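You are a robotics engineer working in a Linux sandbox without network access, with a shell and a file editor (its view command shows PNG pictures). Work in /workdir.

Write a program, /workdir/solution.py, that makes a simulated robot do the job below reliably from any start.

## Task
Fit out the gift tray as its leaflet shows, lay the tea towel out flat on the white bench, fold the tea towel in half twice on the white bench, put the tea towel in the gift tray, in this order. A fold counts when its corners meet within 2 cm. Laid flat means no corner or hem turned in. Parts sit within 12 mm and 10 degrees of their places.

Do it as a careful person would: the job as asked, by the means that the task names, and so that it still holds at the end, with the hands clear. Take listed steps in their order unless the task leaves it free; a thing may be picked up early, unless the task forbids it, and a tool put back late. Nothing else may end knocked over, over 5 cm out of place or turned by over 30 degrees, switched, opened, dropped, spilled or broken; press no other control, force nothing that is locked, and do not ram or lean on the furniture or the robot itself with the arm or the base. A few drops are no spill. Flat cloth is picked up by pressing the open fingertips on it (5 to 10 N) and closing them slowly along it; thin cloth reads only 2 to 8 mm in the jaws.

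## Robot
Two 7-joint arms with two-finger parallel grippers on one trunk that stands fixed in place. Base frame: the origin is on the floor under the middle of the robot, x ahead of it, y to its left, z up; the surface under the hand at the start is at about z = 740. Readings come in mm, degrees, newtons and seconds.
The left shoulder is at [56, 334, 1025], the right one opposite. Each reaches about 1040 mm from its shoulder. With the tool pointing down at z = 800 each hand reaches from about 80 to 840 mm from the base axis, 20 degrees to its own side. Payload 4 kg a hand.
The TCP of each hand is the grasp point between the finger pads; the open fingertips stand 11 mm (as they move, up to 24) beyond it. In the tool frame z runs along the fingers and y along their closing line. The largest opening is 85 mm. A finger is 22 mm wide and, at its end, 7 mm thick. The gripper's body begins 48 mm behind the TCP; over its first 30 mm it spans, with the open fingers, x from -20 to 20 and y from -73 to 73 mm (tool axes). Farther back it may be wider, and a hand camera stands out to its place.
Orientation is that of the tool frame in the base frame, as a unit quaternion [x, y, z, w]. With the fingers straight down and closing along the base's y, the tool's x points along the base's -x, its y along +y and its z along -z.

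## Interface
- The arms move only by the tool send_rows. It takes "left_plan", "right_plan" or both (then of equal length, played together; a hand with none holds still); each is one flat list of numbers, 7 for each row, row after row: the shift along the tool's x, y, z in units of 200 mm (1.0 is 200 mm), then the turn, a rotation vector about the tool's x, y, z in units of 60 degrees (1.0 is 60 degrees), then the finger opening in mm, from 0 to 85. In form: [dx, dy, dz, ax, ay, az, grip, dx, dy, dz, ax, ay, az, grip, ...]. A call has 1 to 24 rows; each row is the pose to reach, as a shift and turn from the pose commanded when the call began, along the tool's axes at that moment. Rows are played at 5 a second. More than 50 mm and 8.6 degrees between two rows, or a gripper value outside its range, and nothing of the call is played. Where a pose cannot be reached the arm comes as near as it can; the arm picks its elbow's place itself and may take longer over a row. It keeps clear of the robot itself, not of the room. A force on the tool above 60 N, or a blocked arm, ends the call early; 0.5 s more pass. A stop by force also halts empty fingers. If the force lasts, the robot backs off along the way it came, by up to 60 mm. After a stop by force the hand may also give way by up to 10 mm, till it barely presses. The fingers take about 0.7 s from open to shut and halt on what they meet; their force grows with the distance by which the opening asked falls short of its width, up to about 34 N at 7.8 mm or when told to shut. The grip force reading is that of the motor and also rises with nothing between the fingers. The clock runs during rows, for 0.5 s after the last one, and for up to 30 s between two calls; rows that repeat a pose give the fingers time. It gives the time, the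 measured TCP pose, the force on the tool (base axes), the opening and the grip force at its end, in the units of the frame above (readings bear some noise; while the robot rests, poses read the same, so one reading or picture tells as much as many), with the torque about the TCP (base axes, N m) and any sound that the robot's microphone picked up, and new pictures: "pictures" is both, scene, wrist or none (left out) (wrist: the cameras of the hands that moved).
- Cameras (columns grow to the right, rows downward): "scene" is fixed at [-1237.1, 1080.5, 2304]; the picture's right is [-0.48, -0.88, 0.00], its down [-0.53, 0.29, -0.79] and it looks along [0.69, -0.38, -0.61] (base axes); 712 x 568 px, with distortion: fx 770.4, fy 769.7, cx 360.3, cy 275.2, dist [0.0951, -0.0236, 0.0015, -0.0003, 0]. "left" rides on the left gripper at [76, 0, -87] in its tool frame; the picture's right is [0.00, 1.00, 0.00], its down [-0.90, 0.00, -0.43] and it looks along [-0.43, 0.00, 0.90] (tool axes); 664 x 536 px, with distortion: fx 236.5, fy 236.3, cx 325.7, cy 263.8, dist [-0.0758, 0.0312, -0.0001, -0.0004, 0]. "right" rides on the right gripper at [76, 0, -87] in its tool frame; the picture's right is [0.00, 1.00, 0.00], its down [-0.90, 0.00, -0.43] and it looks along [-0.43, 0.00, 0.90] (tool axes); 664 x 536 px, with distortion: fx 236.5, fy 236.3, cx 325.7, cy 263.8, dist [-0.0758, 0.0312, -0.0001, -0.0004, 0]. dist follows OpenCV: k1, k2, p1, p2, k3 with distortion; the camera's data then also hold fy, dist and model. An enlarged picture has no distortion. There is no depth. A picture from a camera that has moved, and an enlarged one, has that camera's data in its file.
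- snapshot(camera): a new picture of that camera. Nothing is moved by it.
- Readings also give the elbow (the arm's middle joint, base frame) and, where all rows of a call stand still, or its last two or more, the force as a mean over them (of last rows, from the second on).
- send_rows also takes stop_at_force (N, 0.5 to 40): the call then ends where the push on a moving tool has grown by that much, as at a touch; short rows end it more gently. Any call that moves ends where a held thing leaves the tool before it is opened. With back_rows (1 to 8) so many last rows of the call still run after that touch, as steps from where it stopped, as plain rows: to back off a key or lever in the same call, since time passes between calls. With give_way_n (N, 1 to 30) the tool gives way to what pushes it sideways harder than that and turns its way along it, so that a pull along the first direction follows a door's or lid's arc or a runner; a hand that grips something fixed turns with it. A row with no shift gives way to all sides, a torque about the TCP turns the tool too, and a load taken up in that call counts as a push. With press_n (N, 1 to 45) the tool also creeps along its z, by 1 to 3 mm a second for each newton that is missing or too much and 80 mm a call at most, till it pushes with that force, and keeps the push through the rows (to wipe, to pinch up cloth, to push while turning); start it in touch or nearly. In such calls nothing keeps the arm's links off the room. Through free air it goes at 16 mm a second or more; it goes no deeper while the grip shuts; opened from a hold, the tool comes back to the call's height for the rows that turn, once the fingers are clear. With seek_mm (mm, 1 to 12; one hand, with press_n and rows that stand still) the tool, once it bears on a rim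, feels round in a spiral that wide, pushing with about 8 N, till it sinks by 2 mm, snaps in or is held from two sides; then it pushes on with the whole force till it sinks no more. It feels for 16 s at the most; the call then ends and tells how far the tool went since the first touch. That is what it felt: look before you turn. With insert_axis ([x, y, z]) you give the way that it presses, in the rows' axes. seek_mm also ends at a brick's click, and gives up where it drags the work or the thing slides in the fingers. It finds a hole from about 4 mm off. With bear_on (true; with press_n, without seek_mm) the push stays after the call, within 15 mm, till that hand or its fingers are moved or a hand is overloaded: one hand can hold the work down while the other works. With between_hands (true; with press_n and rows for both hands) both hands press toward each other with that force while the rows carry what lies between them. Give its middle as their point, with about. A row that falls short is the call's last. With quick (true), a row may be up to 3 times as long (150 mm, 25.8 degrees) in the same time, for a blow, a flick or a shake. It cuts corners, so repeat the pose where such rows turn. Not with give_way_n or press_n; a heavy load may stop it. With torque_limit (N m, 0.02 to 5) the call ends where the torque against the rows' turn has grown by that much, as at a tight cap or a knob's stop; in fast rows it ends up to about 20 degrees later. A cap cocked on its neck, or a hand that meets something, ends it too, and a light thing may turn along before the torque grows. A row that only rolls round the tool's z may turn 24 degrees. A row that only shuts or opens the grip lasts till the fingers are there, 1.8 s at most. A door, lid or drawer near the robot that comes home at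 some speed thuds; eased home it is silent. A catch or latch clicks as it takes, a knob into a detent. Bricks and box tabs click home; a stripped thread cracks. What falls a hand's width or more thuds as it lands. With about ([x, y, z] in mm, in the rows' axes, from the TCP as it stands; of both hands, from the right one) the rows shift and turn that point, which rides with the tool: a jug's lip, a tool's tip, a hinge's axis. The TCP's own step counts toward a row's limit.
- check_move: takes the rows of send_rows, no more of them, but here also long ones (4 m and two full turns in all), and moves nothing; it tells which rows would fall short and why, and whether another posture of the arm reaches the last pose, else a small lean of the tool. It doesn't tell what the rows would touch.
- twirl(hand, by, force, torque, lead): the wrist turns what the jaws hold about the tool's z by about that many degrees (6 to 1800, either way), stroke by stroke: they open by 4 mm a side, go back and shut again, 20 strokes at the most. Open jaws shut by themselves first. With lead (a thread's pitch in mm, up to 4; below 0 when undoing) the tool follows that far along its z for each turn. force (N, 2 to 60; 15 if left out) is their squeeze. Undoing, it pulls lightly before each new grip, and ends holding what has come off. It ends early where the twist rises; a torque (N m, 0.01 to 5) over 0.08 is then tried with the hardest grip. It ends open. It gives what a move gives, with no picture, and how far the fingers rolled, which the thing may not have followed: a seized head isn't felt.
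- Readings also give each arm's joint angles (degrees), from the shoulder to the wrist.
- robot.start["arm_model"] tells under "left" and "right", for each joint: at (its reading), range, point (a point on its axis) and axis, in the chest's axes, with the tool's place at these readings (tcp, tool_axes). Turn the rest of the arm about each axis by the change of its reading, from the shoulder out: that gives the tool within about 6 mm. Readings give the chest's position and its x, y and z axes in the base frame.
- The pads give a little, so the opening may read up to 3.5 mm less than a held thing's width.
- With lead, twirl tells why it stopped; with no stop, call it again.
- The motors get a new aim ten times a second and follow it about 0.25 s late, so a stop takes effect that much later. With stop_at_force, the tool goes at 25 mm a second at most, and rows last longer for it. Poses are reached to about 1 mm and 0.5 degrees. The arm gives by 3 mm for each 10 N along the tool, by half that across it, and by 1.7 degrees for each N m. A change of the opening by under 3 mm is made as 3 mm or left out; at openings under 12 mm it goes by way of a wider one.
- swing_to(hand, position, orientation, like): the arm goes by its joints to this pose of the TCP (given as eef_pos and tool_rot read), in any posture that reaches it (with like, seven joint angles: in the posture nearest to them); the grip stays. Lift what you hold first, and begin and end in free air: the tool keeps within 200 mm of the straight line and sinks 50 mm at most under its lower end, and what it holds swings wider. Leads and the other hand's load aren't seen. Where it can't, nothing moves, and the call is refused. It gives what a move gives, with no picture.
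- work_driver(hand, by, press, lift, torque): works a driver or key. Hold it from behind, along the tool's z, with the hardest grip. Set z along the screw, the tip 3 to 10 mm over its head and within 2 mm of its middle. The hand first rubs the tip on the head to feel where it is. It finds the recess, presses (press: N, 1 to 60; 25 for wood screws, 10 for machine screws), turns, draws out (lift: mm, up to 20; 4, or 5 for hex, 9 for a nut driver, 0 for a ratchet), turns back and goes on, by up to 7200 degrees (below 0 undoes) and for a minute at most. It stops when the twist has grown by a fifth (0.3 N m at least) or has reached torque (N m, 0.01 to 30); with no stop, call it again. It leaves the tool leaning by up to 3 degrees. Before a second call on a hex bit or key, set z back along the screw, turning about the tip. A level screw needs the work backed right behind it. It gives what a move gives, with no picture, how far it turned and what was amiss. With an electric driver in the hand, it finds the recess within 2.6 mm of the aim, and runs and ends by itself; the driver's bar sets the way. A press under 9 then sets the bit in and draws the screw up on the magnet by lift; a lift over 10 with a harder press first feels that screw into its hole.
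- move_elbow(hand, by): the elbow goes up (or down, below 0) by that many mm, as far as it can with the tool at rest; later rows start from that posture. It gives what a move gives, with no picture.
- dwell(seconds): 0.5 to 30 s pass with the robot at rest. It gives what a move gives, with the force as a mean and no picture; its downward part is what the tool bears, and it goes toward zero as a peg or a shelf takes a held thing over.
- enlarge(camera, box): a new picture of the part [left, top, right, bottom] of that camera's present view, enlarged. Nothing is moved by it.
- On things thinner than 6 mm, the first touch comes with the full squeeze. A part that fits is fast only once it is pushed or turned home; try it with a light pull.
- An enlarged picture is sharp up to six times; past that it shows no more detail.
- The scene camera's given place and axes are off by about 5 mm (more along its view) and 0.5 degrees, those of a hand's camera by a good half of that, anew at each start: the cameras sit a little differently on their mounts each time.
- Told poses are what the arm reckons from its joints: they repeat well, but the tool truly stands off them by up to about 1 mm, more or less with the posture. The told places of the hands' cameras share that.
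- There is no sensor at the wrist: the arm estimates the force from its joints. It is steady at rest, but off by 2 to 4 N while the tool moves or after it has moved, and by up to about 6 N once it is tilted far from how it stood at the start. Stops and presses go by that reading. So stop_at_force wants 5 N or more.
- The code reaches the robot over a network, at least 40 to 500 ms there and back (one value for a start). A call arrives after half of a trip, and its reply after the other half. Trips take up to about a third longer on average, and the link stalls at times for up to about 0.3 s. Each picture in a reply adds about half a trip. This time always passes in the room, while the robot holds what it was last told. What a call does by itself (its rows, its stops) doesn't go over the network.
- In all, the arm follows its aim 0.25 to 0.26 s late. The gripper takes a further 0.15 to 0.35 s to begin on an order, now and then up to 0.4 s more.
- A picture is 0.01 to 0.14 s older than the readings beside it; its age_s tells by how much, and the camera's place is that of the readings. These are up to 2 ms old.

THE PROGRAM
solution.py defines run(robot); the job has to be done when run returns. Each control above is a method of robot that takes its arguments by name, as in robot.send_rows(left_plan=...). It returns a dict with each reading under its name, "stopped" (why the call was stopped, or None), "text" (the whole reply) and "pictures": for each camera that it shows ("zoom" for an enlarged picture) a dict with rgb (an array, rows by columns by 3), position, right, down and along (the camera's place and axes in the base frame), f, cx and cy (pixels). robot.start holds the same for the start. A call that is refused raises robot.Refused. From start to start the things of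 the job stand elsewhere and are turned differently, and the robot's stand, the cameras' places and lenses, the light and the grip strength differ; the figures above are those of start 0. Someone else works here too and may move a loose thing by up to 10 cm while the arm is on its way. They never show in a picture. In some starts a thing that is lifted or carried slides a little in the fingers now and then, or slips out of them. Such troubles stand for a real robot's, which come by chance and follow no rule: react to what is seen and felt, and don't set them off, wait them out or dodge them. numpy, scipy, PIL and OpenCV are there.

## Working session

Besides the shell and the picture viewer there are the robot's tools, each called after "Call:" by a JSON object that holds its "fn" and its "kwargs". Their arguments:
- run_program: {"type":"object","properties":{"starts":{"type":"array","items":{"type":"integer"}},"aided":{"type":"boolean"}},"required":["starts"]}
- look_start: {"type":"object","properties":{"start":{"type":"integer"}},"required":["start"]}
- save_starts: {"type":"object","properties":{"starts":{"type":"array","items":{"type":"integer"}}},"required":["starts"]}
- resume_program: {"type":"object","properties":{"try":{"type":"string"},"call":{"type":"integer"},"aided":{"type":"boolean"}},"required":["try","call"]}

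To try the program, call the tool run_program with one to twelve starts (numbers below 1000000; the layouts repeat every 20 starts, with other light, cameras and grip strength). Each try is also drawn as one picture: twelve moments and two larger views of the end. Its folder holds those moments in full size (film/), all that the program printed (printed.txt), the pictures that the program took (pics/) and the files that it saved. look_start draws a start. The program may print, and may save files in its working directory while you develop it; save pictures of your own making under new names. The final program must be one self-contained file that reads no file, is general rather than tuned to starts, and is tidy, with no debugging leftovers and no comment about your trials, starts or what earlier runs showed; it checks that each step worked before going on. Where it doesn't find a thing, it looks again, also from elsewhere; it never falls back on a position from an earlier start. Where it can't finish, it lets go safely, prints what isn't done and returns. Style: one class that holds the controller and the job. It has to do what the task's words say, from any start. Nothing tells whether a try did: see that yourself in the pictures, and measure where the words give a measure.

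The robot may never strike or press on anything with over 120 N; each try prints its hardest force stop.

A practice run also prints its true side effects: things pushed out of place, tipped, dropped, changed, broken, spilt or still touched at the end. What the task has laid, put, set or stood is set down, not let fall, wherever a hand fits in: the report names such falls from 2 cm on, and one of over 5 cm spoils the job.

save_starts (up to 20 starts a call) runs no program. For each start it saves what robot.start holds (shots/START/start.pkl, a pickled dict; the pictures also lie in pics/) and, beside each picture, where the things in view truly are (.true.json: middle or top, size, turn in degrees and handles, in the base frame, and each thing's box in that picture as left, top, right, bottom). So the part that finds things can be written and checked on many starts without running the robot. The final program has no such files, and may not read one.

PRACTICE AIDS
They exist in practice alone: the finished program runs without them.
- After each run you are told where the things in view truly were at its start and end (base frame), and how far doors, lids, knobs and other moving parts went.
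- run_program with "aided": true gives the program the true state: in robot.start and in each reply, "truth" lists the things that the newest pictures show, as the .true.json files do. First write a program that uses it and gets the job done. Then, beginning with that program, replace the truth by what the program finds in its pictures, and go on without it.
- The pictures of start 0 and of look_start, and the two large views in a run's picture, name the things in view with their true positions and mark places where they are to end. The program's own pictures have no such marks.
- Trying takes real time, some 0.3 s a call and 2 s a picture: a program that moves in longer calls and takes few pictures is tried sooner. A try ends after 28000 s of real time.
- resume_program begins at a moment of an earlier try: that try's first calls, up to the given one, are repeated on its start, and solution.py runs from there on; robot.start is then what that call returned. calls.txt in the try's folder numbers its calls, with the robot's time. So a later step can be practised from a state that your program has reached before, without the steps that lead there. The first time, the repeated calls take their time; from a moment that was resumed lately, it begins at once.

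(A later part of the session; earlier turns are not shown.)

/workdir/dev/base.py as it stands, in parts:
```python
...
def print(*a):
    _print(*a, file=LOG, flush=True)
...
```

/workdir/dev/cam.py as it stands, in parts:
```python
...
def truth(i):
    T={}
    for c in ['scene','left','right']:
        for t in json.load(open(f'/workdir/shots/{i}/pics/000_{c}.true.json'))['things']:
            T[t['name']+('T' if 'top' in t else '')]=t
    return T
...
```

View /workdir/v/m.png

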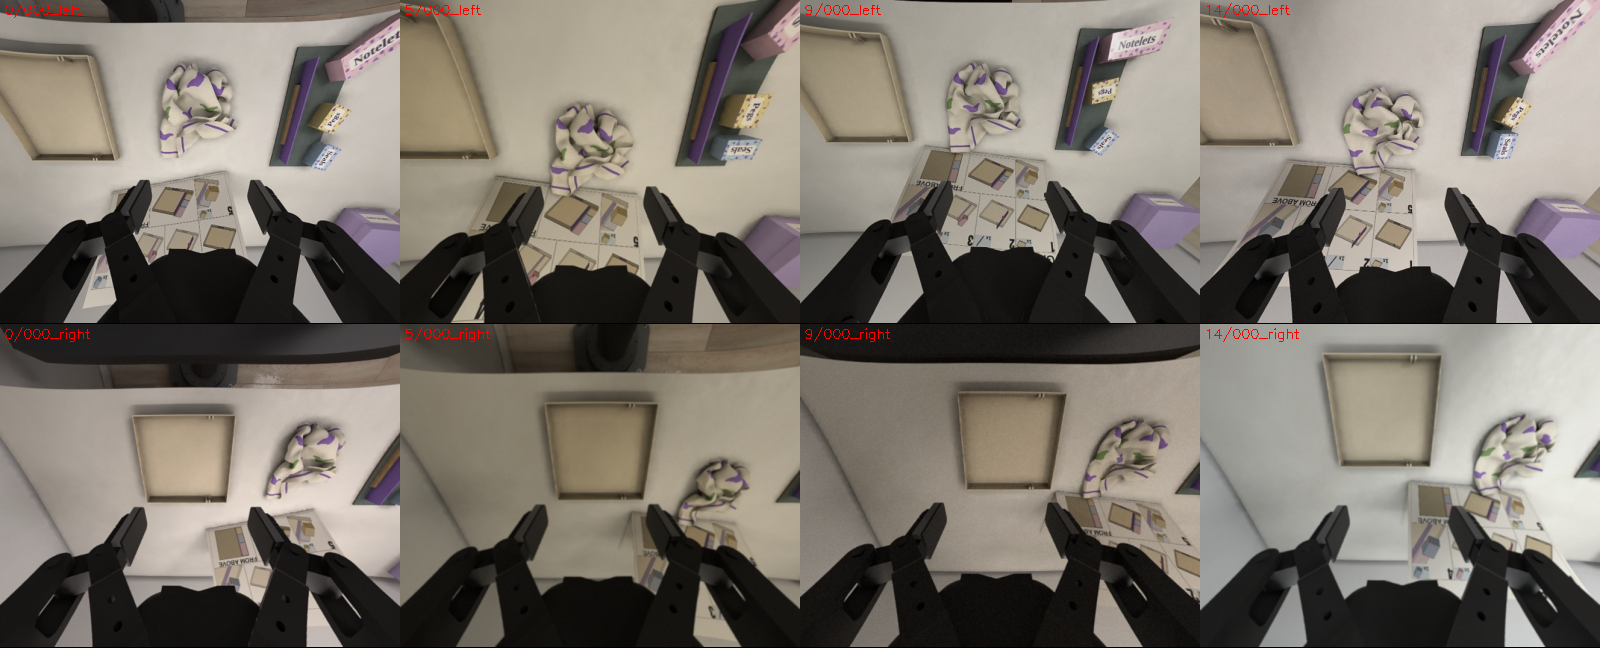

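```bash
cd /workdir/dev && python3 -c "
from cam import *
def poly(t):
    a=np.radians(t['yaw']); u=np.array([np.cos(a),np.sin(a)]); v=np.array([-u[1],u[0]])
    return np.array(t['centre'][:2]),u,v,t['size'][0]/2,t['size'][1]/2
def dist(p,t):
    c,u,v,a,b=poly(t); d=np.maximum(np.abs([(p-c)@u,(p-c)@v])-[a,b],0); return np.hypot(*d)
N=['pink notelet box','blue seal box','yellow peg box']
for i in range(20):
    T=truth(i); out=[]
    for k,n in enumerate(N):
        if n not in T: out.append(None); continue
        c,u,v,a,b=poly(T[n])
        pts=[c+s*u*w+v*l for s in(-1,1) for w in(31,39) for l in(-11,0,11)]
        o=[T[m] for m in N[k+1:] if m in T]
        out.append((int(min([dist(p,t) for p in pts for t in o]+[99])),T[n]['tilt'],int(T[n]['centre'][0]),int(T[n]['centre'][1]),int(T[n]['foot_top_z'][1])))
    print(i,out)
"; cat kin.py | head -40
```

```text
0 [(75, 0, 294, 671, 788), (56, 0, 546, 678, 788), (99, 0, 435, 655, 788)]
1 [(29, 6, 223, 636, 793), (99, 8, 555, 630, 792), (99, 0, 328, 617, 788)]
2 [(17, 0, 252, 705, 788), (99, 0, 545, 705, 788), (99, 0, 338, 694, 788)]
3 [(99, 0, 252, 717, 788), (42, 8, 549, 777, 792), (99, 0, 455, 711, 788)]
4 [(43, 0, 321, 677, 788), (70, 6, 567, 687, 792), (99, 0, 436, 644, 788)]
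5 [(90, 0, 344, 643, 788), (12, 0, 580, 651, 788), (99, 0, 496, 635, 788)]
6 [(95, 7, 256, 636, 793), (59, 0, 500, 592, 788), (99, 0, 397, 592, 788)]
7 [(77, 6, 257, 634, 793), (99, 7, 543, 641, 792), (99, 0, 397, 592, 788)]
8 [(68, 0, 326, 581, 788), (16, 0, 523, 626, 788), (99, 0, 437, 592, 788)]
9 [(27, 0, 267, 740, 788), (85, 0, 505, 750, 788), (99, 0, 366, 705, 788)]
10 [(99, 8, 257, 692, 793), (41, 8, 546, 733, 794), (99, 0, 441, 702, 788)]
11 [(49, 0, 386, 673, 788), (78, 0, 637, 655, 788), (99, 0, 510, 682, 788)]
12 [(45, 6, 304, 635, 793), (51, 0, 513, 581, 788), (99, 8, 414, 640, 791)]
13 [(59, 0, 330, 603, 788), (42, 0, 547, 563, 788), (99, 0, 449, 586, 788)]
14 [(93, 0, 271, 624, 788), (44, 0, 509, 607, 788), (99, 0, 419, 606, 788)]
15 [(71, 6, 375, 786, 794), (17, 0, 608, 724, 788), (99, 0, 518, 745, 788)]
16 [(96, 0, 276, 703, 788), (79, 0, 567, 671, 788), (99, 0, 453, 716, 788)]
17 [(99, 0, 305, 628, 788), (74, 0, 602, 574, 788), (99, 0, 472, 568, 788)]
18 [(84, 0, 310, 588, 788), (70, 0, 545, 638, 788), (99, 0, 427, 628, 788)]
19 [(50, 0, 293, 722, 788), (65, 0, 536, 697, 788), (99, 0, 415, 690, 788)]
import numpy as np, pickle
from scipy.spatial.transform import Rotation as Rot
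from scipy.optimize import least_squares
d=pickle.load(open('/workdir/shots/0/start.pkl','rb'))
def fk(h,q):
    m=d['arm_model'][h]; R=np.eye(3); t=np.zeros(3); pts=[]
    for a,p,q0,qi in zip(m['axis'],m['point'],m['at'],q):
        pts.append(R@np.array(p)+t)
        Ri=Rot.from_rotvec(np.array(a)/np.linalg.norm(a)*np.radians(qi-q0)).as_matrix()
        t=t+R@(np.array(p)-Ri@p); R=R@Ri
    c=np.array(d['chest position'])
    return R@np.array(m['tcp'])+t+c, R@np.array(m['tool_axes']).T, np.array(pts)+c
if __name__=='__main__':
    np.set_printoptions(precision=2,suppress=True)
    for h in ('left','right'):
        for q in ([0,20,0,90,0,70,0],[0,20,0,90,0,70,90],[30,20,0,90,0,70,90],[0,0,0,2,0,0,0]):
            p,R,pts=fk(h,q); print(h,q,p,'x',R[:,0],'z',R[:,2]); 
        print(pts)
    print(fk('right',[-33.5, 36.1, -91.1, 117.9, 34.0, 21.6, 175.4])[2])
```

```bash
cd /workdir && cat > dev/job.py <<'EOF'
import cv2
import numpy as np
from scipy import ndimage
from scipy.optimize import least_squares
from scipy.spatial.transform import Rotation

UP = np.array([0.0, 0.0, 1.0])
HANDS = ('left', 'right')
SHOULDER = {'left': np.array([60.0, 330.0, 1025.0]), 'right': np.array([60.0, -330.0, 1025.0])}
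CAMERA = np.array([76.0, 0.0, -87.0])
TIP = 23.5
BENCH = 740.0


def vec(*parts):
    return np.hstack(parts).astype(float)


def unit(v):
    return np.asarray(v, float) / max(np.linalg.norm(v), 1e-9)


def heading(degrees):
    return vec(np.cos(np.radians(degrees)), np.sin(np.radians(degrees)))


def bearing(v):
    return np.degrees(np.arctan2(v[1], v[0]))


def downward(yaw, lean=0.0, roll=0.0):
    """Tool axes for fingers pointing down; lean tips them about their closing line, roll along it."""
    return Rotation.from_euler('ZYX', [yaw, 180 - lean, roll], degrees=True).as_matrix()


def pose(tip, yaw, lean=0.0, roll=0.0):
    """Tool pose that puts the shut fingertips at tip."""
    axes = downward(yaw, lean, roll)
    return vec(tip) - TIP * axes[:, 2], axes


class GiftJob:
    def __init__(self, robot):
        self.robot = robot
        self.at, self.axes = {}, {}
        self.read(robot.start)
        self.grip = {h: min(85.0, robot.start[h + '_grip_width']) for h in HANDS}

    # Moving

    def read(self, reply):
        self.reply = reply
        for h in HANDS:
            self.at[h] = vec(reply[h + '_eef_pos'])
            self.axes[h] = Rotation.from_quat(reply[h + '_tool_rot']).as_matrix()
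        return reply

    def tip(self, hand):
        return self.at[hand] + TIP * self.axes[hand][:, 2]

    def width(self, hand):
        return self.reply[hand + '_grip_width']

    def play(self, paths, **options):
        """Sends rows of (position, axes, opening) for each hand; tells whether all of them were played."""
        count = max(len(path) for path in paths.values())
        paths = {h: list(path) + [path[-1]] * (count - len(path)) for h, path in paths.items()}
        for first in range(0, count, 24):
            plans = {}
            for h, path in paths.items():
                rows, back = [], self.axes[h].T
                for at, axes, grip in path[first:first + 24]:
                    turn = Rotation.from_matrix(back @ axes).as_rotvec(degrees=True)
                    rows += [*(back @ (at - self.at[h]) / 200), *(turn / 60), grip]
                    self.grip[h] = grip
                plans[h + '_plan'] = [float(value) for value in rows]
            if self.read(self.robot.send_rows(pictures='none', **plans, **options))['stopped']:
                return False
            last = min(first + 23, count - 1)
            if 'press_n' not in options and any(np.linalg.norm(self.at[h] - paths[h][last][0]) > 8 for h in paths):
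                return False
        return True

    def move(self, ways, step=42.0, turn=7.5, rest=0, **options):
        """Moves the hands together along straight lines through their (position, axes[, opening]) waypoints."""
        paths = {h: [] for h in ways}
        now = {h: (self.at[h], self.axes[h], self.grip[h]) for h in ways}
        for k in range(max(len(way) for way in ways.values())):
            goal = {h: (*way[min(k, len(way) - 1)], now[h][2])[:3] for h, way in ways.items()}
            turns = {h: Rotation.from_matrix(now[h][1].T @ goal[h][1]).as_rotvec() for h in ways}
            count = int(max(max(np.linalg.norm(goal[h][0] - now[h][0]) / step,
                                np.degrees(np.linalg.norm(turns[h])) / turn) for h in ways)) + 1
            for h in ways:
                for s in np.linspace(0, 1, count + 1)[1:]:
                    paths[h].append((now[h][0] + s * (goal[h][0] - now[h][0]),
                                     now[h][1] @ Rotation.from_rotvec(s * turns[h]).as_matrix(), goal[h][2]))
            now = goal
        return self.play({h: path + path[-1:] * rest for h, path in paths.items()}, **options)

    def go(self, hand, *waypoints, **options):
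        return self.move({hand: waypoints}, **options)

    def shifted(self, hand, shift, grip=None):
        return self.at[hand] + shift, self.axes[hand], self.grip[hand] if grip is None else grip

    def picture(self, hand, box=None):
        if box is None:
            return self.robot.snapshot(camera=hand)['pictures'][hand]
        return self.robot.enlarge(camera=hand, box=[int(b) for b in box])['pictures']['zoom']

    def camera_pose(self, place, yaw, lean=0.0):
        axes = downward(yaw, lean)
        return vec(place) - axes @ CAMERA, axes, 85.0
EOF
cat > dev/dbg.py <<'EOF'

import pickle, time
np.set_printoptions(precision=1, suppress=True, linewidth=200)
LOG = open('log.txt', 'w')
_print = print
def print(*a):
    _print(*a, file=LOG, flush=True)
class Spy:
    def __init__(self, robot):
        self.r = robot; self.start = robot.start; self.Refused = robot.Refused; self.truth = {}; self.n = 0; self.tag = ''; self.calls = 0
        self.take(robot.start)
    def take(self, r):
        for t in r.get('truth') or []:
            if 'centre' in t: self.truth[t['name']] = t
    def __getattr__(self, name):
        f = getattr(self.r, name)
        def call(**k):
            r = f(**k); self.take(r); self.calls += 1
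            if r.get('stopped'): print('   #%d stopped:' % self.calls, r['stopped'][:150])
            for cam, p in (r.get('pictures') or {}).items():
                self.n += 1
                q = dict(p); q['rgb'] = cv2.imencode('.png', np.ascontiguousarray(p['rgb']))[1]
                pickle.dump(dict(pic=q, truth=dict(self.truth), tag=self.tag, args=k), open('cap%03d_%s.pkl' % (self.n, self.tag), 'wb'))
            return r
        return call
class Dbg(GiftJob):
    def __init__(self, robot):
        super().__init__(Spy(robot))
    def true(self, name): return self.robot.truth.get(name)
    def shot(self, tag, hand, box=None):
        self.robot.tag = tag
        return self.picture(hand, box)
    def show(self, tag, h):
        s = self.reply
        print('#%d' % self.robot.calls, tag, 't', s['t'], h[0], self.tip(h).round(1), 'F', s[h + '_wrist_force'], 'w', s[h + '_grip_width'], 'gf', s[h + '_grasp_force'])
    def play(self, paths, **o):
        ok = super().play(paths, **o)
        if not ok:
            for h, p in paths.items(): print('   #%d short' % self.robot.calls, h, self.at[h].round(), 'for', p[-1][0].round(), self.reply[h + '_joint angles'], self.reply['text'].split('t: ')[0][:200].replace('\n', ' '))
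        return ok
    def corners(self):
        t = self.true('tea towel'); c = np.array(t['own_corners'])
        print('     true', c.astype(int).tolist(), t['lies_open'], 'top', t['top_z'], 'd01 12 23 30 02 13', [int(np.linalg.norm(c[i] - c[j])) for i, j in ((0, 1), (1, 2), (2, 3), (3, 0), (0, 2), (1, 3))])
        return c
EOF
cat > dev/f1.py <<'EOF'
class Exp(Dbg):
    def tell(self, *names):
        for n in names:
            t = self.true(n); print('    ', n, t and (t['centre'], t['yaw'], t['tilt']))
    def run(self):
        h = 'left'
        self.move({'right': [(*pose((300, -370, 1050), -90), 85)], 'left': [self.camera_pose((480, 200, 1200), 90)]})
        self.show('a', h); self.go(h, self.shifted(h, 0)); self.show('b', h); self.go(h, self.shifted(h, 0)); self.show('c', h)
        self.go(h, self.camera_pose((480, 60, 1200), 180), rest=1); self.shot('find', h)
        tx, ty = self.true('gift tray')['centre'][:2]
        for yaw in (90, 180, 270):
            self.go(h, self.camera_pose(vec((tx, ty) - 35 * heading(yaw), 1075), yaw), rest=2); self.shot('tray', h, [170, 0, 490, 290])
        self.go(h, self.camera_pose((tx + 90, ty + 330, 1150), 180), rest=1); self.shot('heap', h, [150, 0, 500, 290])
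        self.go(h, self.camera_pose((tx + 90, ty + 700, 1200), 180), rest=1); self.shot('parts', h)
        n = 'purple card divider'; t = self.true(n); self.tell(n)
        c = vec(t['centre'][:2]); yaw = t['yaw'] + 270
        self.go(h, self.camera_pose(vec(c - 35 * heading(yaw), 1075), yaw), rest=1); self.shot('div', h, [170, 0, 490, 290])
        self.go(h, (*pose(vec(c, 830), yaw), 85), rest=1); self.shot('divnear', h); self.tell(n)
        t = self.true(n); c = vec(t['centre'][:2]); yaw = (t['yaw'] + 90 - 90) % 180 + 90
        self.go(h, (*pose(vec(c, 830), yaw), 16), rest=2)
        self.go(h, pose(vec(c, 770), yaw), step=20, rest=1, stop_at_force=10)
        self.play({h: [self.shifted(h, 0, 0)] * 2}); self.show('grip', h)
        ok = self.go(h, pose(vec(c, 800), yaw), pose(vec(c, 845), yaw), pose((tx, ty + 70, 845), 180), pose((tx, ty + 70, 800), 180), rest=2)
        self.show('over', h); self.shot('divover', h); self.tell(n, 'gift tray')
        if ok:
            p0 = self.at[h].copy(); self.play({h: [self.shifted(h, 0)] * 6}, press_n=6); self.show('pressed', h)
            k = 0
            for amp in (1, 1.7, 2.4, 3, 3, 3):
                if self.tip(h)[2] < 775: break
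                rows = []
                for i in range(10):
                    k += 1
                    rows.append((vec(p0[0] + amp * np.sin(k * 2 * np.pi / 10), p0[1] + amp * np.sin(k * 2 * np.pi / 6), self.at[h][2]), downward(180 + 0.3 * amp * np.sin(k * 2 * np.pi / 14)), 0))
                self.play({h: rows}, press_n=6); self.show('wiggled', h)
            self.play({h: [self.shifted(h, 0)] * 4}, press_n=10); self.show('home', h)
        self.go(h, self.shifted(h, 0, 16), self.shifted(h, 0, 16), self.shifted(h, UP * 90, 16))
        for n, off in (('pink notelet box', 75), ('blue seal box', -19.5), ('yellow peg box', -94.5)):
            self.go(h, self.camera_pose((tx + 90, ty + 700, 1200), 180), rest=1); self.shot('parts', h); self.tell(n)
            t = self.true(n); c = vec(t['centre'][:2]); yaw = t['yaw'] % 180 + 90
            self.go(h, self.camera_pose(vec(c, 950), yaw), rest=1); self.shot('box', h, [190, 20, 470, 290]); self.tell(n)
            self.go(h, (*pose(vec(c, 830), yaw), 85), rest=1); self.shot('boxnear', h); self.tell(n)
            t = self.true(n); c = vec(t['centre'][:2]); yaw = t['yaw'] % 180 + 90
            self.go(h, (*pose(vec(c, 830), yaw), 62), rest=1)
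            self.go(h, pose(vec(c, 770), yaw), step=20, stop_at_force=10)
            self.play({h: [self.shifted(h, 0, 44)] * 3}); self.show('grip', h)
            ok = self.go(h, pose(vec(c, 850), yaw), pose((tx + off, ty + 104, 850), 180), pose((tx + off, ty + 104, 825), 180), rest=1)
            self.show('over', h); self.shot('boxover', h); self.tell(n)
            if ok: self.go(h, pose((tx + off, ty + 104, 783), 180), step=10, stop_at_force=8); self.show('down', h)
            self.go(h, self.shifted(h, 0, 56), self.shifted(h, 0, 56), self.shifted(h, UP * 90, 56))
        self.go(h, self.camera_pose((tx + 35, ty + 60, 1075), 180), rest=2); self.shot('done', h, [170, 0, 490, 290])
        self.tell('purple card divider', 'pink notelet box', 'blue seal box', 'yellow peg box', 'gift tray')
def run(robot):
    Exp(robot).run()
EOF
cat dev/job.py dev/dbg.py dev/f1.py > solution.py; python3 -c "
import sys; sys.path.insert(0,'dev')
import numpy as np, job
from scipy.spatial.transform import Rotation as Rot
a=(Rot.from_euler('z', 30, degrees=True) * Rot.from_euler('y', 180 - 10, degrees=True)* Rot.from_euler('x', 20, degrees=True)).as_matrix()
print(np.abs(a-job.downward(30,10,20)).max())"
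```

```text
0.0
```

Call:
{"fn": "run_program", "kwargs": {"starts": [0,1,2,4,5,7,9,10,12,15,16,18], "aided": true}}

```text
start 0: the program ran to its end; ended at 142 s after 71 calls; force stops 0; side effects: none; picture: runs/035_start0/film.png
truly, at the start (base frame, mm): purple card divider middle [435.0, 565.0, 767.0], turned -90.0 degrees; pink notelet box middle [294.0, 671.0, 767.0], turned 38.0 degrees; blue seal box middle [546.0, 678.0, 767.0], turned -105.0 degrees; yellow peg box middle [435.0, 655.0, 767.0], turned 71.0 degrees; tea towel middle [421.0, 298.0, 757.0], its own corners [[379.0, 374.0, 741.0], [311.0, 245.0, 741.0], [547.0, 250.0, 741.0], [455.0, 422.0, 741.0]], 27% lying open; white bench top [630.0, 230.0, 740.0], turned -90.0 degrees; gift tray top [430.0, -112.0, 744.0], turned -90.0 degrees; gift tray middle [430.0, -80.0, 755.0], turned -90.0 degrees; gift set leaflet middle [752.0, 215.0, 873.0], turned -77.0 degrees; gift parts board middle [435.0, 610.0, 748.0], turned -90.0 degrees
truly, at the end (base frame, mm): purple card divider middle [430.0, -13.0, 765.0], turned -90.0 degrees; pink notelet box middle [505.0, 23.0, 765.0], turned 89.0 degrees; blue seal box middle [409.0, 23.0, 765.0], turned -89.0 degrees; yellow peg box middle [335.0, 23.0, 765.0], turned 90.0 degrees; tea towel middle [421.0, 298.0, 757.0], its own corners [[379.0, 374.0, 741.0], [311.0, 245.0, 741.0], [547.0, 250.0, 741.0], [455.0, 422.0, 741.0]], 27% lying open; white bench top [630.0, 230.0, 740.0], turned -90.0 degrees; gift tray top [430.0, -115.0, 744.0], turned -90.0 degrees; gift tray middle [430.0, -83.0, 755.0], turned -90.0 degrees

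start 1: the program ran to its end; ended at 144 s after 69 calls; force stops 0; side effects: none; picture: runs/035_start1/film.png
truly, at the start (base frame, mm): purple card divider middle [385.0, 515.0, 767.0], turned -90.0 degrees; pink notelet box middle [223.0, 636.0, 766.0], turned 0.0 degrees; blue seal box middle [555.0, 630.0, 766.0], turned -89.0 degrees; yellow peg box middle [328.0, 617.0, 767.0], turned 101.0 degrees; tea towel middle [463.0, 239.0, 758.0], its own corners [[431.0, 316.0, 741.0], [356.0, 193.0, 741.0], [577.0, 201.0, 764.0], [492.0, 347.0, 741.0]], 26% lying open; white bench top [580.0, 180.0, 740.0], turned -90.0 degrees; gift tray top [380.0, -162.0, 744.0], turned -90.0 degrees; gift set leaflet middle [674.0, 243.0, 873.0], turned -102.0 degrees; gift tray middle [380.0, -130.0, 755.0], turned -90.0 degrees; gift parts board middle [385.0, 560.0, 748.0], turned -90.0 degrees
truly, at the end (base frame, mm): purple card divider middle [381.0, -61.0, 765.0], turned -90.0 degrees; pink notelet box middle [455.0, -26.0, 765.0], turned 90.0 degrees; blue seal box middle [358.0, -26.0, 765.0], turned -90.0 degrees; yellow peg box middle [285.0, -26.0, 765.0], turned 90.0 degrees; tea towel middle [463.0, 239.0, 758.0], its own corners [[431.0, 316.0, 741.0], [356.0, 193.0, 741.0], [577.0, 201.0, 764.0], [492.0, 347.0, 741.0]], 26% lying open; white bench top [580.0, 180.0, 740.0], turned -90.0 degrees; gift tray top [381.0, -163.0, 744.0], turned -90.0 degrees; gift tray middle [381.0, -131.0, 755.0], turned -90.0 degrees

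start 2: the program ran to its end; ended at 127 s after 70 calls; force stops 0; side effects: none; picture: runs/035_start2/film.png
truly, at the start (base frame, mm): purple card divider middle [387.0, 601.0, 767.0], turned -92.0 degrees; pink notelet box middle [252.0, 705.0, 767.0], turned -6.0 degrees; blue seal box middle [545.0, 705.0, 767.0], turned 108.0 degrees; yellow peg box middle [338.0, 694.0, 767.0], turned -23.0 degrees; tea towel middle [399.0, 358.0, 757.0], its own corners [[361.0, 432.0, 741.0], [284.0, 304.0, 741.0], [514.0, 323.0, 741.0], [405.0, 467.0, 741.0]], 27% lying open; white bench top [580.0, 280.0, 740.0], turned -90.0 degrees; gift tray top [380.0, -62.0, 744.0], turned -90.0 degrees; gift tray middle [380.0, -30.0, 755.0], turned -90.0 degrees; gift parts board middle [389.0, 646.0, 748.0], turned -92.0 degrees
truly, at the end (base frame, mm): purple card divider middle [380.0, 41.0, 765.0], turned -90.0 degrees; pink notelet box middle [462.0, 75.0, 779.0], turned -90.0 degrees; blue seal box middle [363.0, 74.0, 782.0], turned 90.0 degrees; yellow peg box middle [285.0, 75.0, 765.0], turned -92.0 degrees; tea towel middle [399.0, 358.0, 757.0], its own corners [[361.0, 432.0, 741.0], [284.0, 304.0, 741.0], [514.0, 323.0, 741.0], [405.0, 467.0, 741.0]], 27% lying open; white bench top [580.0, 280.0, 740.0], turned -90.0 degrees; gift tray top [379.0, -62.0, 744.0], turned -90.0 degrees; gift tray middle [379.0, -30.0, 755.0], turned -90.0 degrees; gift set leaflet middle [657.0, 279.0, 873.0], turned -89.0 degrees

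start 4: the program ran to its end; ended at 135 s after 69 calls; force stops 0; side effects: none; picture: runs/035_start4/film.png
truly, at the start (base frame, mm): purple card divider middle [420.0, 568.0, 767.0], turned -93.0 degrees; pink notelet box middle [321.0, 677.0, 767.0], turned -20.0 degrees; blue seal box middle [567.0, 687.0, 766.0], turned 140.0 degrees; yellow peg box middle [436.0, 644.0, 767.0], turned -93.0 degrees; tea towel middle [547.0, 297.0, 761.0], its own corners [[534.0, 381.0, 741.0], [440.0, 273.0, 741.0], [644.0, 228.0, 780.0], [613.0, 408.0, 743.0]], 26% lying open; white bench top [630.0, 230.0, 740.0], turned -90.0 degrees; gift tray top [430.0, -112.0, 744.0], turned -90.0 degrees; gift tray middle [430.0, -80.0, 755.0], turned -90.0 degrees; gift set leaflet middle [716.0, 154.0, 873.0], turned -95.0 degrees; gift parts board middle [422.0, 613.0, 748.0], turned -93.0 degrees
truly, at the end (base frame, mm): purple card divider middle [428.0, -11.0, 765.0], turned -90.0 degrees; pink notelet box middle [503.0, 24.0, 778.0], turned -90.0 degrees; blue seal box middle [390.0, 26.0, 781.0], turned 90.0 degrees; yellow peg box middle [335.0, 25.0, 765.0], turned -90.0 degrees; tea towel middle [547.0, 297.0, 761.0], its own corners [[534.0, 381.0, 741.0], [440.0, 273.0, 741.0], [644.0, 228.0, 780.0], [613.0, 408.0, 743.0]], 26% lying open; white bench top [630.0, 230.0, 740.0], turned -90.0 degrees; gift tray top [427.0, -113.0, 744.0], turned -90.0 degrees; gift tray middle [427.0, -81.0, 755.0], turned -90.0 degrees; gift set leaflet middle [716.0, 154.0, 873.0], turned -95.0 degrees

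start 5: the program ran to its end; ended at 121 s after 69 calls; force stops 0; side effects: none; picture: runs/035_start5/film.png
truly, at the start (base frame, mm): purple card divider middle [485.0, 558.0, 767.0], turned -89.0 degrees; pink notelet box middle [344.0, 643.0, 767.0], turned -121.0 degrees; blue seal box middle [580.0, 651.0, 767.0], turned -179.0 degrees; yellow peg box middle [496.0, 635.0, 767.0], turned -89.0 degrees; tea towel middle [596.0, 299.0, 759.0], its own corners [[564.0, 374.0, 741.0], [488.0, 253.0, 741.0], [711.0, 249.0, 745.0], [645.0, 415.0, 741.0]], 26% lying open; white bench top [680.0, 230.0, 740.0], turned -90.0 degrees; gift tray top [480.0, -112.0, 744.0], turned -90.0 degrees; gift tray middle [480.0, -80.0, 755.0], turned -90.0 degrees; gift set leaflet middle [805.0, 221.0, 873.0], turned -99.0 degrees; gift parts board middle [485.0, 603.0, 748.0], turned -89.0 degrees
truly, at the end (base frame, mm): purple card divider middle [482.0, -11.0, 765.0], turned -90.0 degrees; pink notelet box middle [556.0, 25.0, 765.0], turned -90.0 degrees; blue seal box middle [460.0, 24.0, 765.0], turned -90.0 degrees; yellow peg box middle [386.0, 25.0, 765.0], turned -89.0 degrees; tea towel middle [596.0, 299.0, 759.0], its own corners [[564.0, 374.0, 741.0], [488.0, 253.0, 741.0], [711.0, 249.0, 745.0], [645.0, 415.0, 741.0]], 26% lying open; white bench top [680.0, 230.0, 740.0], turned -90.0 degrees; gift tray top [482.0, -113.0, 744.0], turned -90.0 degrees; gift tray middle [482.0, -81.0, 755.0], turned -90.0 degrees

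start 7: the program ran to its end; ended at 131 s after 68 calls; force stops 0; side effects: none; picture: runs/035_start7/film.png
truly, at the start (base frame, mm): purple card divider middle [385.0, 515.0, 767.0], turned -90.0 degrees; pink notelet box middle [257.0, 634.0, 767.0], turned 38.0 degrees; blue seal box middle [543.0, 641.0, 766.0], turned 116.0 degrees; yellow peg box middle [397.0, 592.0, 767.0], turned -90.0 degrees; tea towel middle [511.0, 217.0, 761.0], its own corners [[491.0, 306.0, 741.0], [403.0, 190.0, 741.0], [574.0, 176.0, 791.0], [546.0, 328.0, 743.0]], 22% lying open; gift tray top [380.0, -162.0, 744.0], turned -90.0 degrees; gift tray middle [380.0, -130.0, 755.0], turned -90.0 degrees; gift set leaflet middle [665.0, 109.0, 873.0], turned -90.0 degrees; gift parts board middle [385.0, 560.0, 748.0], turned -90.0 degrees
truly, at the end (base frame, mm): purple card divider middle [379.0, -60.0, 765.0], turned -90.0 degrees; pink notelet box middle [270.0, 635.0, 767.0], turned 33.0 degrees; blue seal box middle [359.0, -24.0, 765.0], turned 91.0 degrees; yellow peg box middle [298.0, 52.0, 761.0], turned -90.0 degrees; tea towel middle [511.0, 217.0, 761.0], its own corners [[491.0, 306.0, 741.0], [403.0, 190.0, 741.0], [574.0, 176.0, 791.0], [546.0, 328.0, 743.0]], 22% lying open; white bench top [580.0, 180.0, 740.0], turned -90.0 degrees; gift tray top [379.0, -162.0, 744.0], turned -90.0 degrees; gift tray middle [379.0, -131.0, 755.0], turned -90.0 degrees; gift set leaflet middle [665.0, 109.0, 873.0], turned -90.0 degrees

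start 9: the program ran to its end; ended at 132 s after 70 calls; force stops 0; side effects: none; picture: runs/035_start9/film.png
truly, at the start (base frame, mm): purple card divider middle [387.0, 651.0, 767.0], turned -92.0 degrees; pink notelet box middle [267.0, 740.0, 767.0], turned 8.0 degrees; blue seal box middle [505.0, 750.0, 767.0], turned -120.0 degrees; yellow peg box middle [366.0, 705.0, 767.0], turned -166.0 degrees; tea towel middle [412.0, 384.0, 754.0], its own corners [[371.0, 464.0, 741.0], [300.0, 344.0, 741.0], [546.0, 329.0, 741.0], [460.0, 511.0, 745.0]], 31% lying open; white bench top [580.0, 330.0, 740.0], turned -90.0 degrees; gift tray top [380.0, -12.0, 744.0], turned -90.0 degrees; gift tray middle [380.0, 20.0, 755.0], turned -90.0 degrees; gift set leaflet middle [658.0, 377.0, 873.0], turned -98.0 degrees; gift parts board middle [388.0, 696.0, 748.0], turned -92.0 degrees
truly, at the end (base frame, mm): purple card divider middle [380.0, 91.0, 765.0], turned -90.0 degrees; pink notelet box middle [454.0, 125.0, 765.0], turned 89.0 degrees; blue seal box middle [360.0, 124.0, 765.0], turned -90.0 degrees; yellow peg box middle [285.0, 125.0, 765.0], turned -90.0 degrees; tea towel middle [412.0, 384.0, 754.0], its own corners [[371.0, 464.0, 741.0], [300.0, 344.0, 741.0], [546.0, 329.0, 741.0], [460.0, 511.0, 745.0]], 31% lying open; white bench top [580.0, 330.0, 740.0], turned -90.0 degrees; gift tray top [379.0, -11.0, 744.0], turned -90.0 degrees; gift tray middle [379.0, 20.0, 755.0], turned -90.0 degrees

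start 10: the program ran to its end; ended at 124 s after 70 calls; force stops 0; side effects: none; picture: runs/035_start10/film.png
truly, at the start (base frame, mm): purple card divider middle [410.0, 594.0, 767.0], turned -82.0 degrees; pink notelet box middle [257.0, 692.0, 767.0], turned -99.0 degrees; blue seal box middle [546.0, 733.0, 767.0], turned 144.0 degrees; yellow peg box middle [441.0, 702.0, 767.0], turned 73.0 degrees; tea towel middle [506.0, 337.0, 764.0], its own corners [[480.0, 414.0, 741.0], [396.0, 298.0, 741.0], [609.0, 277.0, 808.0], [537.0, 457.0, 754.0]], 23% lying open; white bench top [580.0, 280.0, 740.0], turned -90.0 degrees; gift tray top [380.0, -62.0, 744.0], turned -90.0 degrees; gift tray middle [380.0, -30.0, 755.0], turned -90.0 degrees; gift parts board middle [403.0, 638.0, 748.0], turned -82.0 degrees; gift set leaflet middle [669.0, 287.0, 873.0], turned -78.0 degrees
truly, at the end (base frame, mm): purple card divider middle [380.0, 40.0, 765.0], turned -90.0 degrees; pink notelet box middle [454.0, 75.0, 765.0], turned -90.0 degrees; blue seal box middle [359.0, 75.0, 765.0], turned 91.0 degrees; yellow peg box middle [286.0, 74.0, 765.0], turned 92.0 degrees; tea towel middle [506.0, 337.0, 764.0], its own corners [[480.0, 414.0, 741.0], [396.0, 298.0, 741.0], [609.0, 277.0, 808.0], [537.0, 457.0, 754.0]], 23% lying open; gift tray top [379.0, -63.0, 744.0], turned -90.0 degrees; gift tray middle [379.0, -31.0, 755.0], turned -90.0 degrees; gift set leaflet middle [669.0, 287.0, 873.0], turned -78.0 degrees

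start 12: the program ran to its end; ended at 145 s after 69 calls; force stops 0; side effects: none; picture: runs/035_start12/film.png
truly, at the start (base frame, mm): purple card divider middle [423.0, 514.0, 767.0], turned -91.0 degrees; pink notelet box middle [304.0, 635.0, 767.0], turned -45.0 degrees; blue seal box middle [513.0, 581.0, 767.0], turned -169.0 degrees; yellow peg box middle [414.0, 640.0, 766.0], turned 117.0 degrees; tea towel middle [542.0, 261.0, 760.0], its own corners [[508.0, 332.0, 741.0], [424.0, 210.0, 741.0], [653.0, 229.0, 798.0], [583.0, 386.0, 741.0]], 27% lying open; white bench top [630.0, 180.0, 740.0], turned -90.0 degrees; gift tray top [430.0, -162.0, 744.0], turned -90.0 degrees; gift set leaflet middle [712.0, 171.0, 873.0], turned -98.0 degrees; gift tray middle [430.0, -130.0, 755.0], turned -90.0 degrees; gift parts board middle [424.0, 559.0, 748.0], turned -91.0 degrees
truly, at the end (base frame, mm): purple card divider middle [430.0, -61.0, 765.0], turned -90.0 degrees; pink notelet box middle [505.0, -25.0, 765.0], turned -89.0 degrees; blue seal box middle [411.0, -26.0, 765.0], turned -89.0 degrees; yellow peg box middle [335.0, -25.0, 765.0], turned 90.0 degrees; tea towel middle [542.0, 261.0, 760.0], its own corners [[508.0, 332.0, 741.0], [424.0, 210.0, 741.0], [653.0, 229.0, 798.0], [583.0, 386.0, 741.0]], 27% lying open; gift tray top [430.0, -163.0, 744.0], turned -90.0 degrees; gift tray middle [430.0, -131.0, 755.0], turned -90.0 degrees; gift set leaflet middle [712.0, 171.0, 873.0], turned -98.0 degrees

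start 15: the program ran to its end; ended at 136 s after 69 calls; force stops 0; side effects: none; picture: runs/035_start15/film.png
truly, at the start (base frame, mm): purple card divider middle [506.0, 668.0, 767.0], turned -90.0 degrees; pink notelet box middle [375.0, 786.0, 767.0], turned 163.0 degrees; blue seal box middle [608.0, 724.0, 767.0], turned -176.0 degrees; yellow peg box middle [518.0, 745.0, 767.0], turned -90.0 degrees; tea towel middle [489.0, 368.0, 759.0], its own corners [[449.0, 442.0, 741.0], [381.0, 313.0, 741.0], [602.0, 341.0, 787.0], [515.0, 497.0, 741.0]], 26% lying open; gift tray top [480.0, -12.0, 744.0], turned -90.0 degrees; gift tray middle [480.0, 20.0, 755.0], turned -90.0 degrees; gift parts board middle [506.0, 713.0, 748.0], turned -90.0 degrees
truly, at the end (base frame, mm): purple card divider middle [477.0, 90.0, 765.0], turned -90.0 degrees; pink notelet box middle [554.0, 124.0, 765.0], turned 89.0 degrees; blue seal box middle [440.0, 124.0, 781.0], turned -90.0 degrees; yellow peg box middle [385.0, 124.0, 765.0], turned -90.0 degrees; tea towel middle [490.0, 368.0, 758.0], its own corners [[449.0, 442.0, 741.0], [381.0, 313.0, 741.0], [609.0, 335.0, 779.0], [515.0, 497.0, 741.0]], 27% lying open; gift tray top [478.0, -13.0, 744.0], turned -90.0 degrees; gift tray middle [478.0, 19.0, 755.0], turned -90.0 degrees; gift set leaflet middle [699.0, 397.0, 873.0], turned -99.0 degrees

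start 16: the program ran to its end; ended at 113 s after 70 calls; force stops 0; side effects: none; picture: runs/035_start16/film.png
truly, at the start (base frame, mm): purple card divider middle [435.0, 615.0, 767.0], turned -90.0 degrees; pink notelet box middle [276.0, 703.0, 767.0], turned 21.0 degrees; blue seal box middle [567.0, 671.0, 767.0], turned -117.0 degrees; yellow peg box middle [453.0, 716.0, 767.0], turned 135.0 degrees; tea towel middle [518.0, 319.0, 766.0], its own corners [[494.0, 394.0, 741.0], [421.0, 271.0, 741.0], [613.0, 277.0, 836.0], [558.0, 426.0, 741.0]], 23% lying open; gift tray top [430.0, -62.0, 744.0], turned -90.0 degrees; gift tray middle [430.0, -30.0, 755.0], turned -90.0 degrees; gift set leaflet middle [660.0, 361.0, 873.0], turned -91.0 degrees; gift parts board middle [435.0, 660.0, 748.0], turned -90.0 degrees
truly, at the end (base frame, mm): purple card divider middle [429.0, 40.0, 765.0], turned -90.0 degrees; pink notelet box middle [504.0, 74.0, 778.0], turned 90.0 degrees; blue seal box middle [404.0, 75.0, 782.0], turned -90.0 degrees; yellow peg box middle [329.0, 74.0, 780.0], turned 90.0 degrees; tea towel middle [518.0, 319.0, 766.0], its own corners [[494.0, 394.0, 741.0], [421.0, 271.0, 741.0], [613.0, 277.0, 836.0], [558.0, 426.0, 741.0]], 23% lying open; gift tray top [428.0, -62.0, 744.0], turned -90.0 degrees; gift tray middle [428.0, -30.0, 755.0], turned -90.0 degrees

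start 18: the program ran to its end; ended at 122 s after 70 calls; force stops 0; side effects: none; picture: runs/035_start18/film.png
truly, at the start (base frame, mm): purple card divider middle [420.0, 527.0, 767.0], turned -82.0 degrees; pink notelet box middle [310.0, 588.0, 767.0], turned -82.0 degrees; blue seal box middle [545.0, 638.0, 767.0], turned -62.0 degrees; yellow peg box middle [427.0, 628.0, 767.0], turned -170.0 degrees; tea towel middle [391.0, 265.0, 758.0], its own corners [[370.0, 344.0, 741.0], [276.0, 230.0, 741.0], [494.0, 195.0, 741.0], [436.0, 368.0, 741.0]], 27% lying open; white bench top [580.0, 180.0, 740.0], turned -90.0 degrees; gift tray top [380.0, -162.0, 744.0], turned -90.0 degrees; gift set leaflet middle [662.0, 79.0, 873.0], turned -91.0 degrees; gift tray middle [380.0, -130.0, 755.0], turned -90.0 degrees; gift parts board middle [414.0, 571.0, 748.0], turned -82.0 degrees
truly, at the end (base frame, mm): purple card divider middle [381.0, -58.0, 765.0], turned -90.0 degrees; pink notelet box middle [455.0, -25.0, 765.0], turned -90.0 degrees; blue seal box middle [362.0, -25.0, 765.0], turned -91.0 degrees; yellow peg box middle [284.0, -25.0, 765.0], turned -88.0 degrees; tea towel middle [391.0, 265.0, 758.0], its own corners [[370.0, 344.0, 741.0], [276.0, 230.0, 741.0], [494.0, 195.0, 741.0], [436.0, 368.0, 741.0]], 27% lying open; white bench top [580.0, 180.0, 740.0], turned -90.0 degrees; gift tray top [380.0, -161.0, 744.0], turned -90.0 degrees; gift tray middle [380.0, -129.0, 755.0], turned -90.0 degrees; gift set leaflet middle [662.0, 79.0, 873.0], turned -91.0 degrees
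```

```bash
cd /workdir; cut -c1-170 runs/035_start7/log.txt; for s in 2 4 15 16; do echo == $s; grep -E "stopped|short|over|down|wigg|press" runs/035_start$s/log.txt | cut -c1-150 | tail -9; done; grep -c wiggled runs/035_start*/log.txt | tr '\n' ' '
```

```text
   #1 short right [ 396. -262. 1049.] for [ 300. -370. 1074.] [-12.2, 6.9, -26.3, 99.5, 3.1, 74.5, 112.6] 
   #1 short left [ 496.  309. 1058.] for [ 480.  276. 1113.] [45.0, 60.5, 118.9, 84.6, -59.5, 117.4, -175.3] 
#1 a t 2.4 l [ 496.6  308.9 1035. ] F [-0.6, -0.7, 1.4] w 85.1 gf 0.1
#2 b t 3.5 l [ 496.6  308.9 1034.7] F [-0.6, -1.0, 0.7] w 85.1 gf 0.0
#3 c t 4.7 l [ 496.6  308.9 1034.6] F [-0.5, -1.0, 0.5] w 85.1 gf 0.0
   #4 short left [ 496.  308. 1058.] for [ 404.   60. 1113.] [45.0, 60.5, 118.8, 84.6, -59.4, 117.5, -175.7] 
   #6 short left [ 493.  306. 1056.] for [380. -89. 988.] [45.5, 60.7, 119.0, 85.3, -59.3, 117.3, -175.5] 
   #8 short left [ 493.  306. 1057.] for [ 339. -130.  988.] [45.9, 60.6, 119.2, 85.8, -59.3, 117.1, -175.4] 
   #10 short left [ 388. -142.  991.] for [ 380. -171.  988.] [85.3, 57.9, 86.4, 62.1, -59.5, 101.5, -120.4] 
     purple card divider ([385.0, 515.0, 767.0], -90.0, 0)
     purple card divider ([385.0, 515.0, 767.0], -90.0, 0)
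#22 grip t 35.7 l [385.1 515.3 770.2] F [-1.2, -0.9, 1.0] w 3.1 gf 23.2
#23 over t 40.8 l [379.3 -60.2 799.3] F [-0.9, -1.3, 0.3] w 3.1 gf 23.2
     purple card divider ([379.0, -60.0, 796.0], -90.0, 0)
     gift tray ([380.0, -130.0, 755.0], -90.0, 0)
#25 pressed t 43.6 l [378.9 -59.5 791. ] F [0.1, -1.0, 1.9] w 3.1 gf 22.6
#26 wiggled t 46.5 l [379.8 -61.2 775.2] F [0.9, 0.8, 0.3] w 3.1 gf 23.3
#27 wiggled t 49.5 l [379.1 -59.9 768.1] F [-0.8, -0.8, 6.7] w 3.1 gf 23.4
#28 home t 51.2 l [379.3 -59.8 768.1] F [-0.3, -1.3, 8.8] w 3.1 gf 23.2
     pink notelet box ([257.0, 634.0, 767.0], 38.0, 6)
     pink notelet box ([257.0, 634.0, 767.0], 38.0, 6)
     pink notelet box ([257.0, 634.0, 767.0], 38.0, 6)
#38 grip t 72.1 l [257.1 634.5 770.4] F [0.2, -0.7, -0.2] w 50.1 gf 15.6
   #39 stopped: stopped in row 5 (left hand): the held thing left the tool; the commanded pose is now the measured one
   #39 short left [281. 553. 873.] for [455. -26. 848.] [-32.7, 16.4, 15.8, 125.5, -7.1, 39.0, 99.2] 
#39 over t 74.0 l [281.1 553.  849.7] F [-0.1, -0.8, -0.3] w 44.0 gf 0.0
     pink notelet box ([270.0, 635.0, 767.0], 33.0, 5)
     blue seal box ([543.0, 641.0, 766.0], 116.0, 7)
     blue seal box ([543.0, 641.0, 766.0], 116.0, 7)
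     blue seal box ([543.0, 641.0, 766.0], 116.0, 7)
#50 grip t 92.7 l [542.9 641.3 770.8] F [-0.5, -1.3, 3.4] w 50.4 gf 16.2
#51 over t 98.0 l [360.4 -26.9 824. ] F [-1.6, -0.6, 1.5] w 50.4 gf 16.2
     blue seal box ([360.0, -28.0, 820.0], 90.0, 8)
#53 down t 101.4 l [360.5 -25.4 783.3] F [0.6, -1.4, 0.5] w 50.4 gf 16.3
     yellow peg box ([397.0, 592.0, 767.0], -90.0, 0)
     yellow peg box ([397.0, 592.0, 767.0], -90.0, 0)
     yellow peg box ([397.0, 592.0, 767.0], -90.0, 0)
#63 grip t 121.0 l [396.7 591.  770. ] F [-0.5, -1.1, 1.5] w 49.3 gf 13.0
   #64 stopped: stopped in row 18 (left hand): the held thing left the tool; the commanded pose is now the measured one
   #64 short left [284. -24. 872.] for [286. -26. 848.] [79.7, 29.2, 31.4, 107.4, -19.6, 48.9, -38.3] 
#64 over t 125.4 l [284.3 -23.6 849. ] F [-0.3, 0.1, 0.0] w 44.0 gf 0.1
     yellow peg box ([298.0, 52.0, 761.0], -90.0, 0)
     purple card divider ([379.0, -60.0, 765.0], -90.0, 0)
     pink notelet box ([270.0, 635.0, 767.0], 33.0, 5)
     blue seal box ([359.0, -24.0, 765.0], 91.0, 0)
     yellow peg box ([298.0, 52.0, 761.0], -90.0, 0)
     gift tray ([379.0, -131.0, 755.0], -90.0, 0)
== 2
#25 pressed t 40.1 l [379.1  40.7 791.1] F [-0.1, -0.8, 1.6] w 3.2 gf 19.9
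#26 wiggled t 42.8 l [378.   39.6 781.1] F [-0.2, 0.6, 2.0] w 3.2 gf 19.4
#27 wiggled t 45.4 l [379.1  40.7 771.5] F [-1.3, -0.6, 0.7] w 3.2 gf 19.1
#39 over t 69.7 l [455.9  74.2 827.7] F [-0.5, 0.0, 0.3] w 49.7 gf 16.0
#41 down t 72.4 l [454.5  74.3 784.5] F [-1.6, -0.3, 4.7] w 49.7 gf 16.0
#52 over t 94.3 l [362.   73.7 824.4] F [-0.5, -1.7, 1.5] w 49.1 gf 13.7
#54 down t 96.8 l [360.2  73.9 784.6] F [-2.8, -0.5, 4.2] w 49.1 gf 14.0
#65 over t 120.8 l [283.2  73.8 822.8] F [-0.2, 0.0, 0.8] w 49.7 gf 13.5
#67 down t 123.2 l [285.3  74.2 783.2] F [-1.2, -1.2, 2.3] w 49.7 gf 13.6
== 4
   #40 stopped: stopped in row 5 (left hand): the force on the tool changed by as much as was asked; the commanded pose now lies on the row's line, as
   #40 short left [505.  24. 817.] for [505.  24. 806.] [64.8, 56.0, 58.2, 85.9, -49.9, 66.6, 2.6] 
#40 down t 75.4 l [504.6  24.4 793.8] F [-0.3, 2.8, -1.7] w 49.2 gf 24.4
#51 over t 100.4 l [408.6  24.5 824.1] F [-0.8, 0.8, -1.9] w 49.9 gf 23.8
   #53 stopped: stopped in row 3 (left hand): the force on the tool changed by as much as was asked; the commanded pose now lies on the row's line, as
   #53 short left [409.  25. 836.] for [410.  24. 806.] [79.5, 49.7, 64.7, 101.8, -50.4, 62.6, 2.8] 
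#53 down t 102.8 l [409.6  25.1 812.9] F [0.4, 1.7, -2.4] w 49.2 gf 22.9
#64 over t 127.2 l [333.6  24.2 823.6] F [-0.1, 1.6, -1.0] w 49.2 gf 23.5
#66 down t 130.3 l [335.6  24.8 782.5] F [1.5, 2.0, -2.2] w 49.2 gf 23.0
== 15
#26 wiggled t 46.6 l [476.5  89.8 767.7] F [-2.9, 0.6, 7.6] w 3.2 gf 24.1
#38 over t 73.2 l [552.1 123.1 825.2] F [-1.4, -0.5, -0.4] w 50.0 gf 15.5
#40 down t 76.4 l [554.8 124.7 782.8] F [0.0, 0.4, -0.9] w 50.0 gf 15.6
#51 over t 100.7 l [459.3 124.5 825. ] F [0.1, 0.3, -0.1] w 49.6 gf 13.2
   #53 stopped: stopped in row 4 (left hand): the force on the tool changed by as much as was asked; the commanded pose now lies on the row's line, as
   #53 short left [460. 124. 832.] for [460. 124. 806.] [68.0, 52.0, 69.6, 105.0, -54.8, 64.5, 21.9] 
#53 down t 103.2 l [460.6 124.3 808.2] F [-1.0, -0.3, -2.4] w 49.2 gf 13.3
#64 over t 128.3 l [387.  124.2 825.9] F [-0.5, 0.3, -0.9] w 49.2 gf 12.2
#66 down t 131.3 l [385.7 124.2 782.3] F [-0.1, -0.1, -1.2] w 49.6 gf 12.4
== 16
#41 down t 65.2 l [505.8  74.2 793.1] F [0.7, 1.1, -0.7] w 49.5 gf 18.3
#52 over t 85.2 l [409.3  74.2 824.5] F [-0.2, -0.8, 0.4] w 49.2 gf 16.9
   #54 stopped: stopped in row 3 (left hand): the force on the tool changed by as much as was asked; the commanded pose now lies on the row's line, as
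   #54 short left [410.  75. 833.] for [410.  74. 806.] [72.6, 43.0, 56.8, 108.1, -44.4, 53.9, 5.3] 
#54 down t 86.9 l [410.3  74.9 809.3] F [-0.8, 0.5, 2.1] w 49.2 gf 16.8
#65 over t 107.5 l [333.6  74.3 824.8] F [0.5, 0.1, 1.1] w 49.2 gf 18.0
   #67 stopped: stopped in row 2 (left hand): the force on the tool changed by as much as was asked; the commanded pose now lies on the row's line, as
   #67 short left [333.  74. 840.] for [336.  74. 806.] [87.5, 41.4, 67.3, 118.7, -48.8, 54.1, 7.1] 
#67 down t 108.9 l [333.2  73.9 816.3] F [-0.3, -0.7, 1.7] w 49.2 gf 17.4
runs/035_start0/log.txt:3 runs/035_start1/log.txt:1 runs/035_start10/log.txt:2 runs/035_start12/log.txt:1 runs/035_start15/log.txt:1 runs/035_start16/log.txt:2 runs/035_start18/log.txt:2 runs/035_start2/log.txt:2 runs/035_start4/log.txt:1 runs/035_start5/log.txt:1 runs/035_start7/log.txt:2 runs/035_start9/log.txt:2 
```

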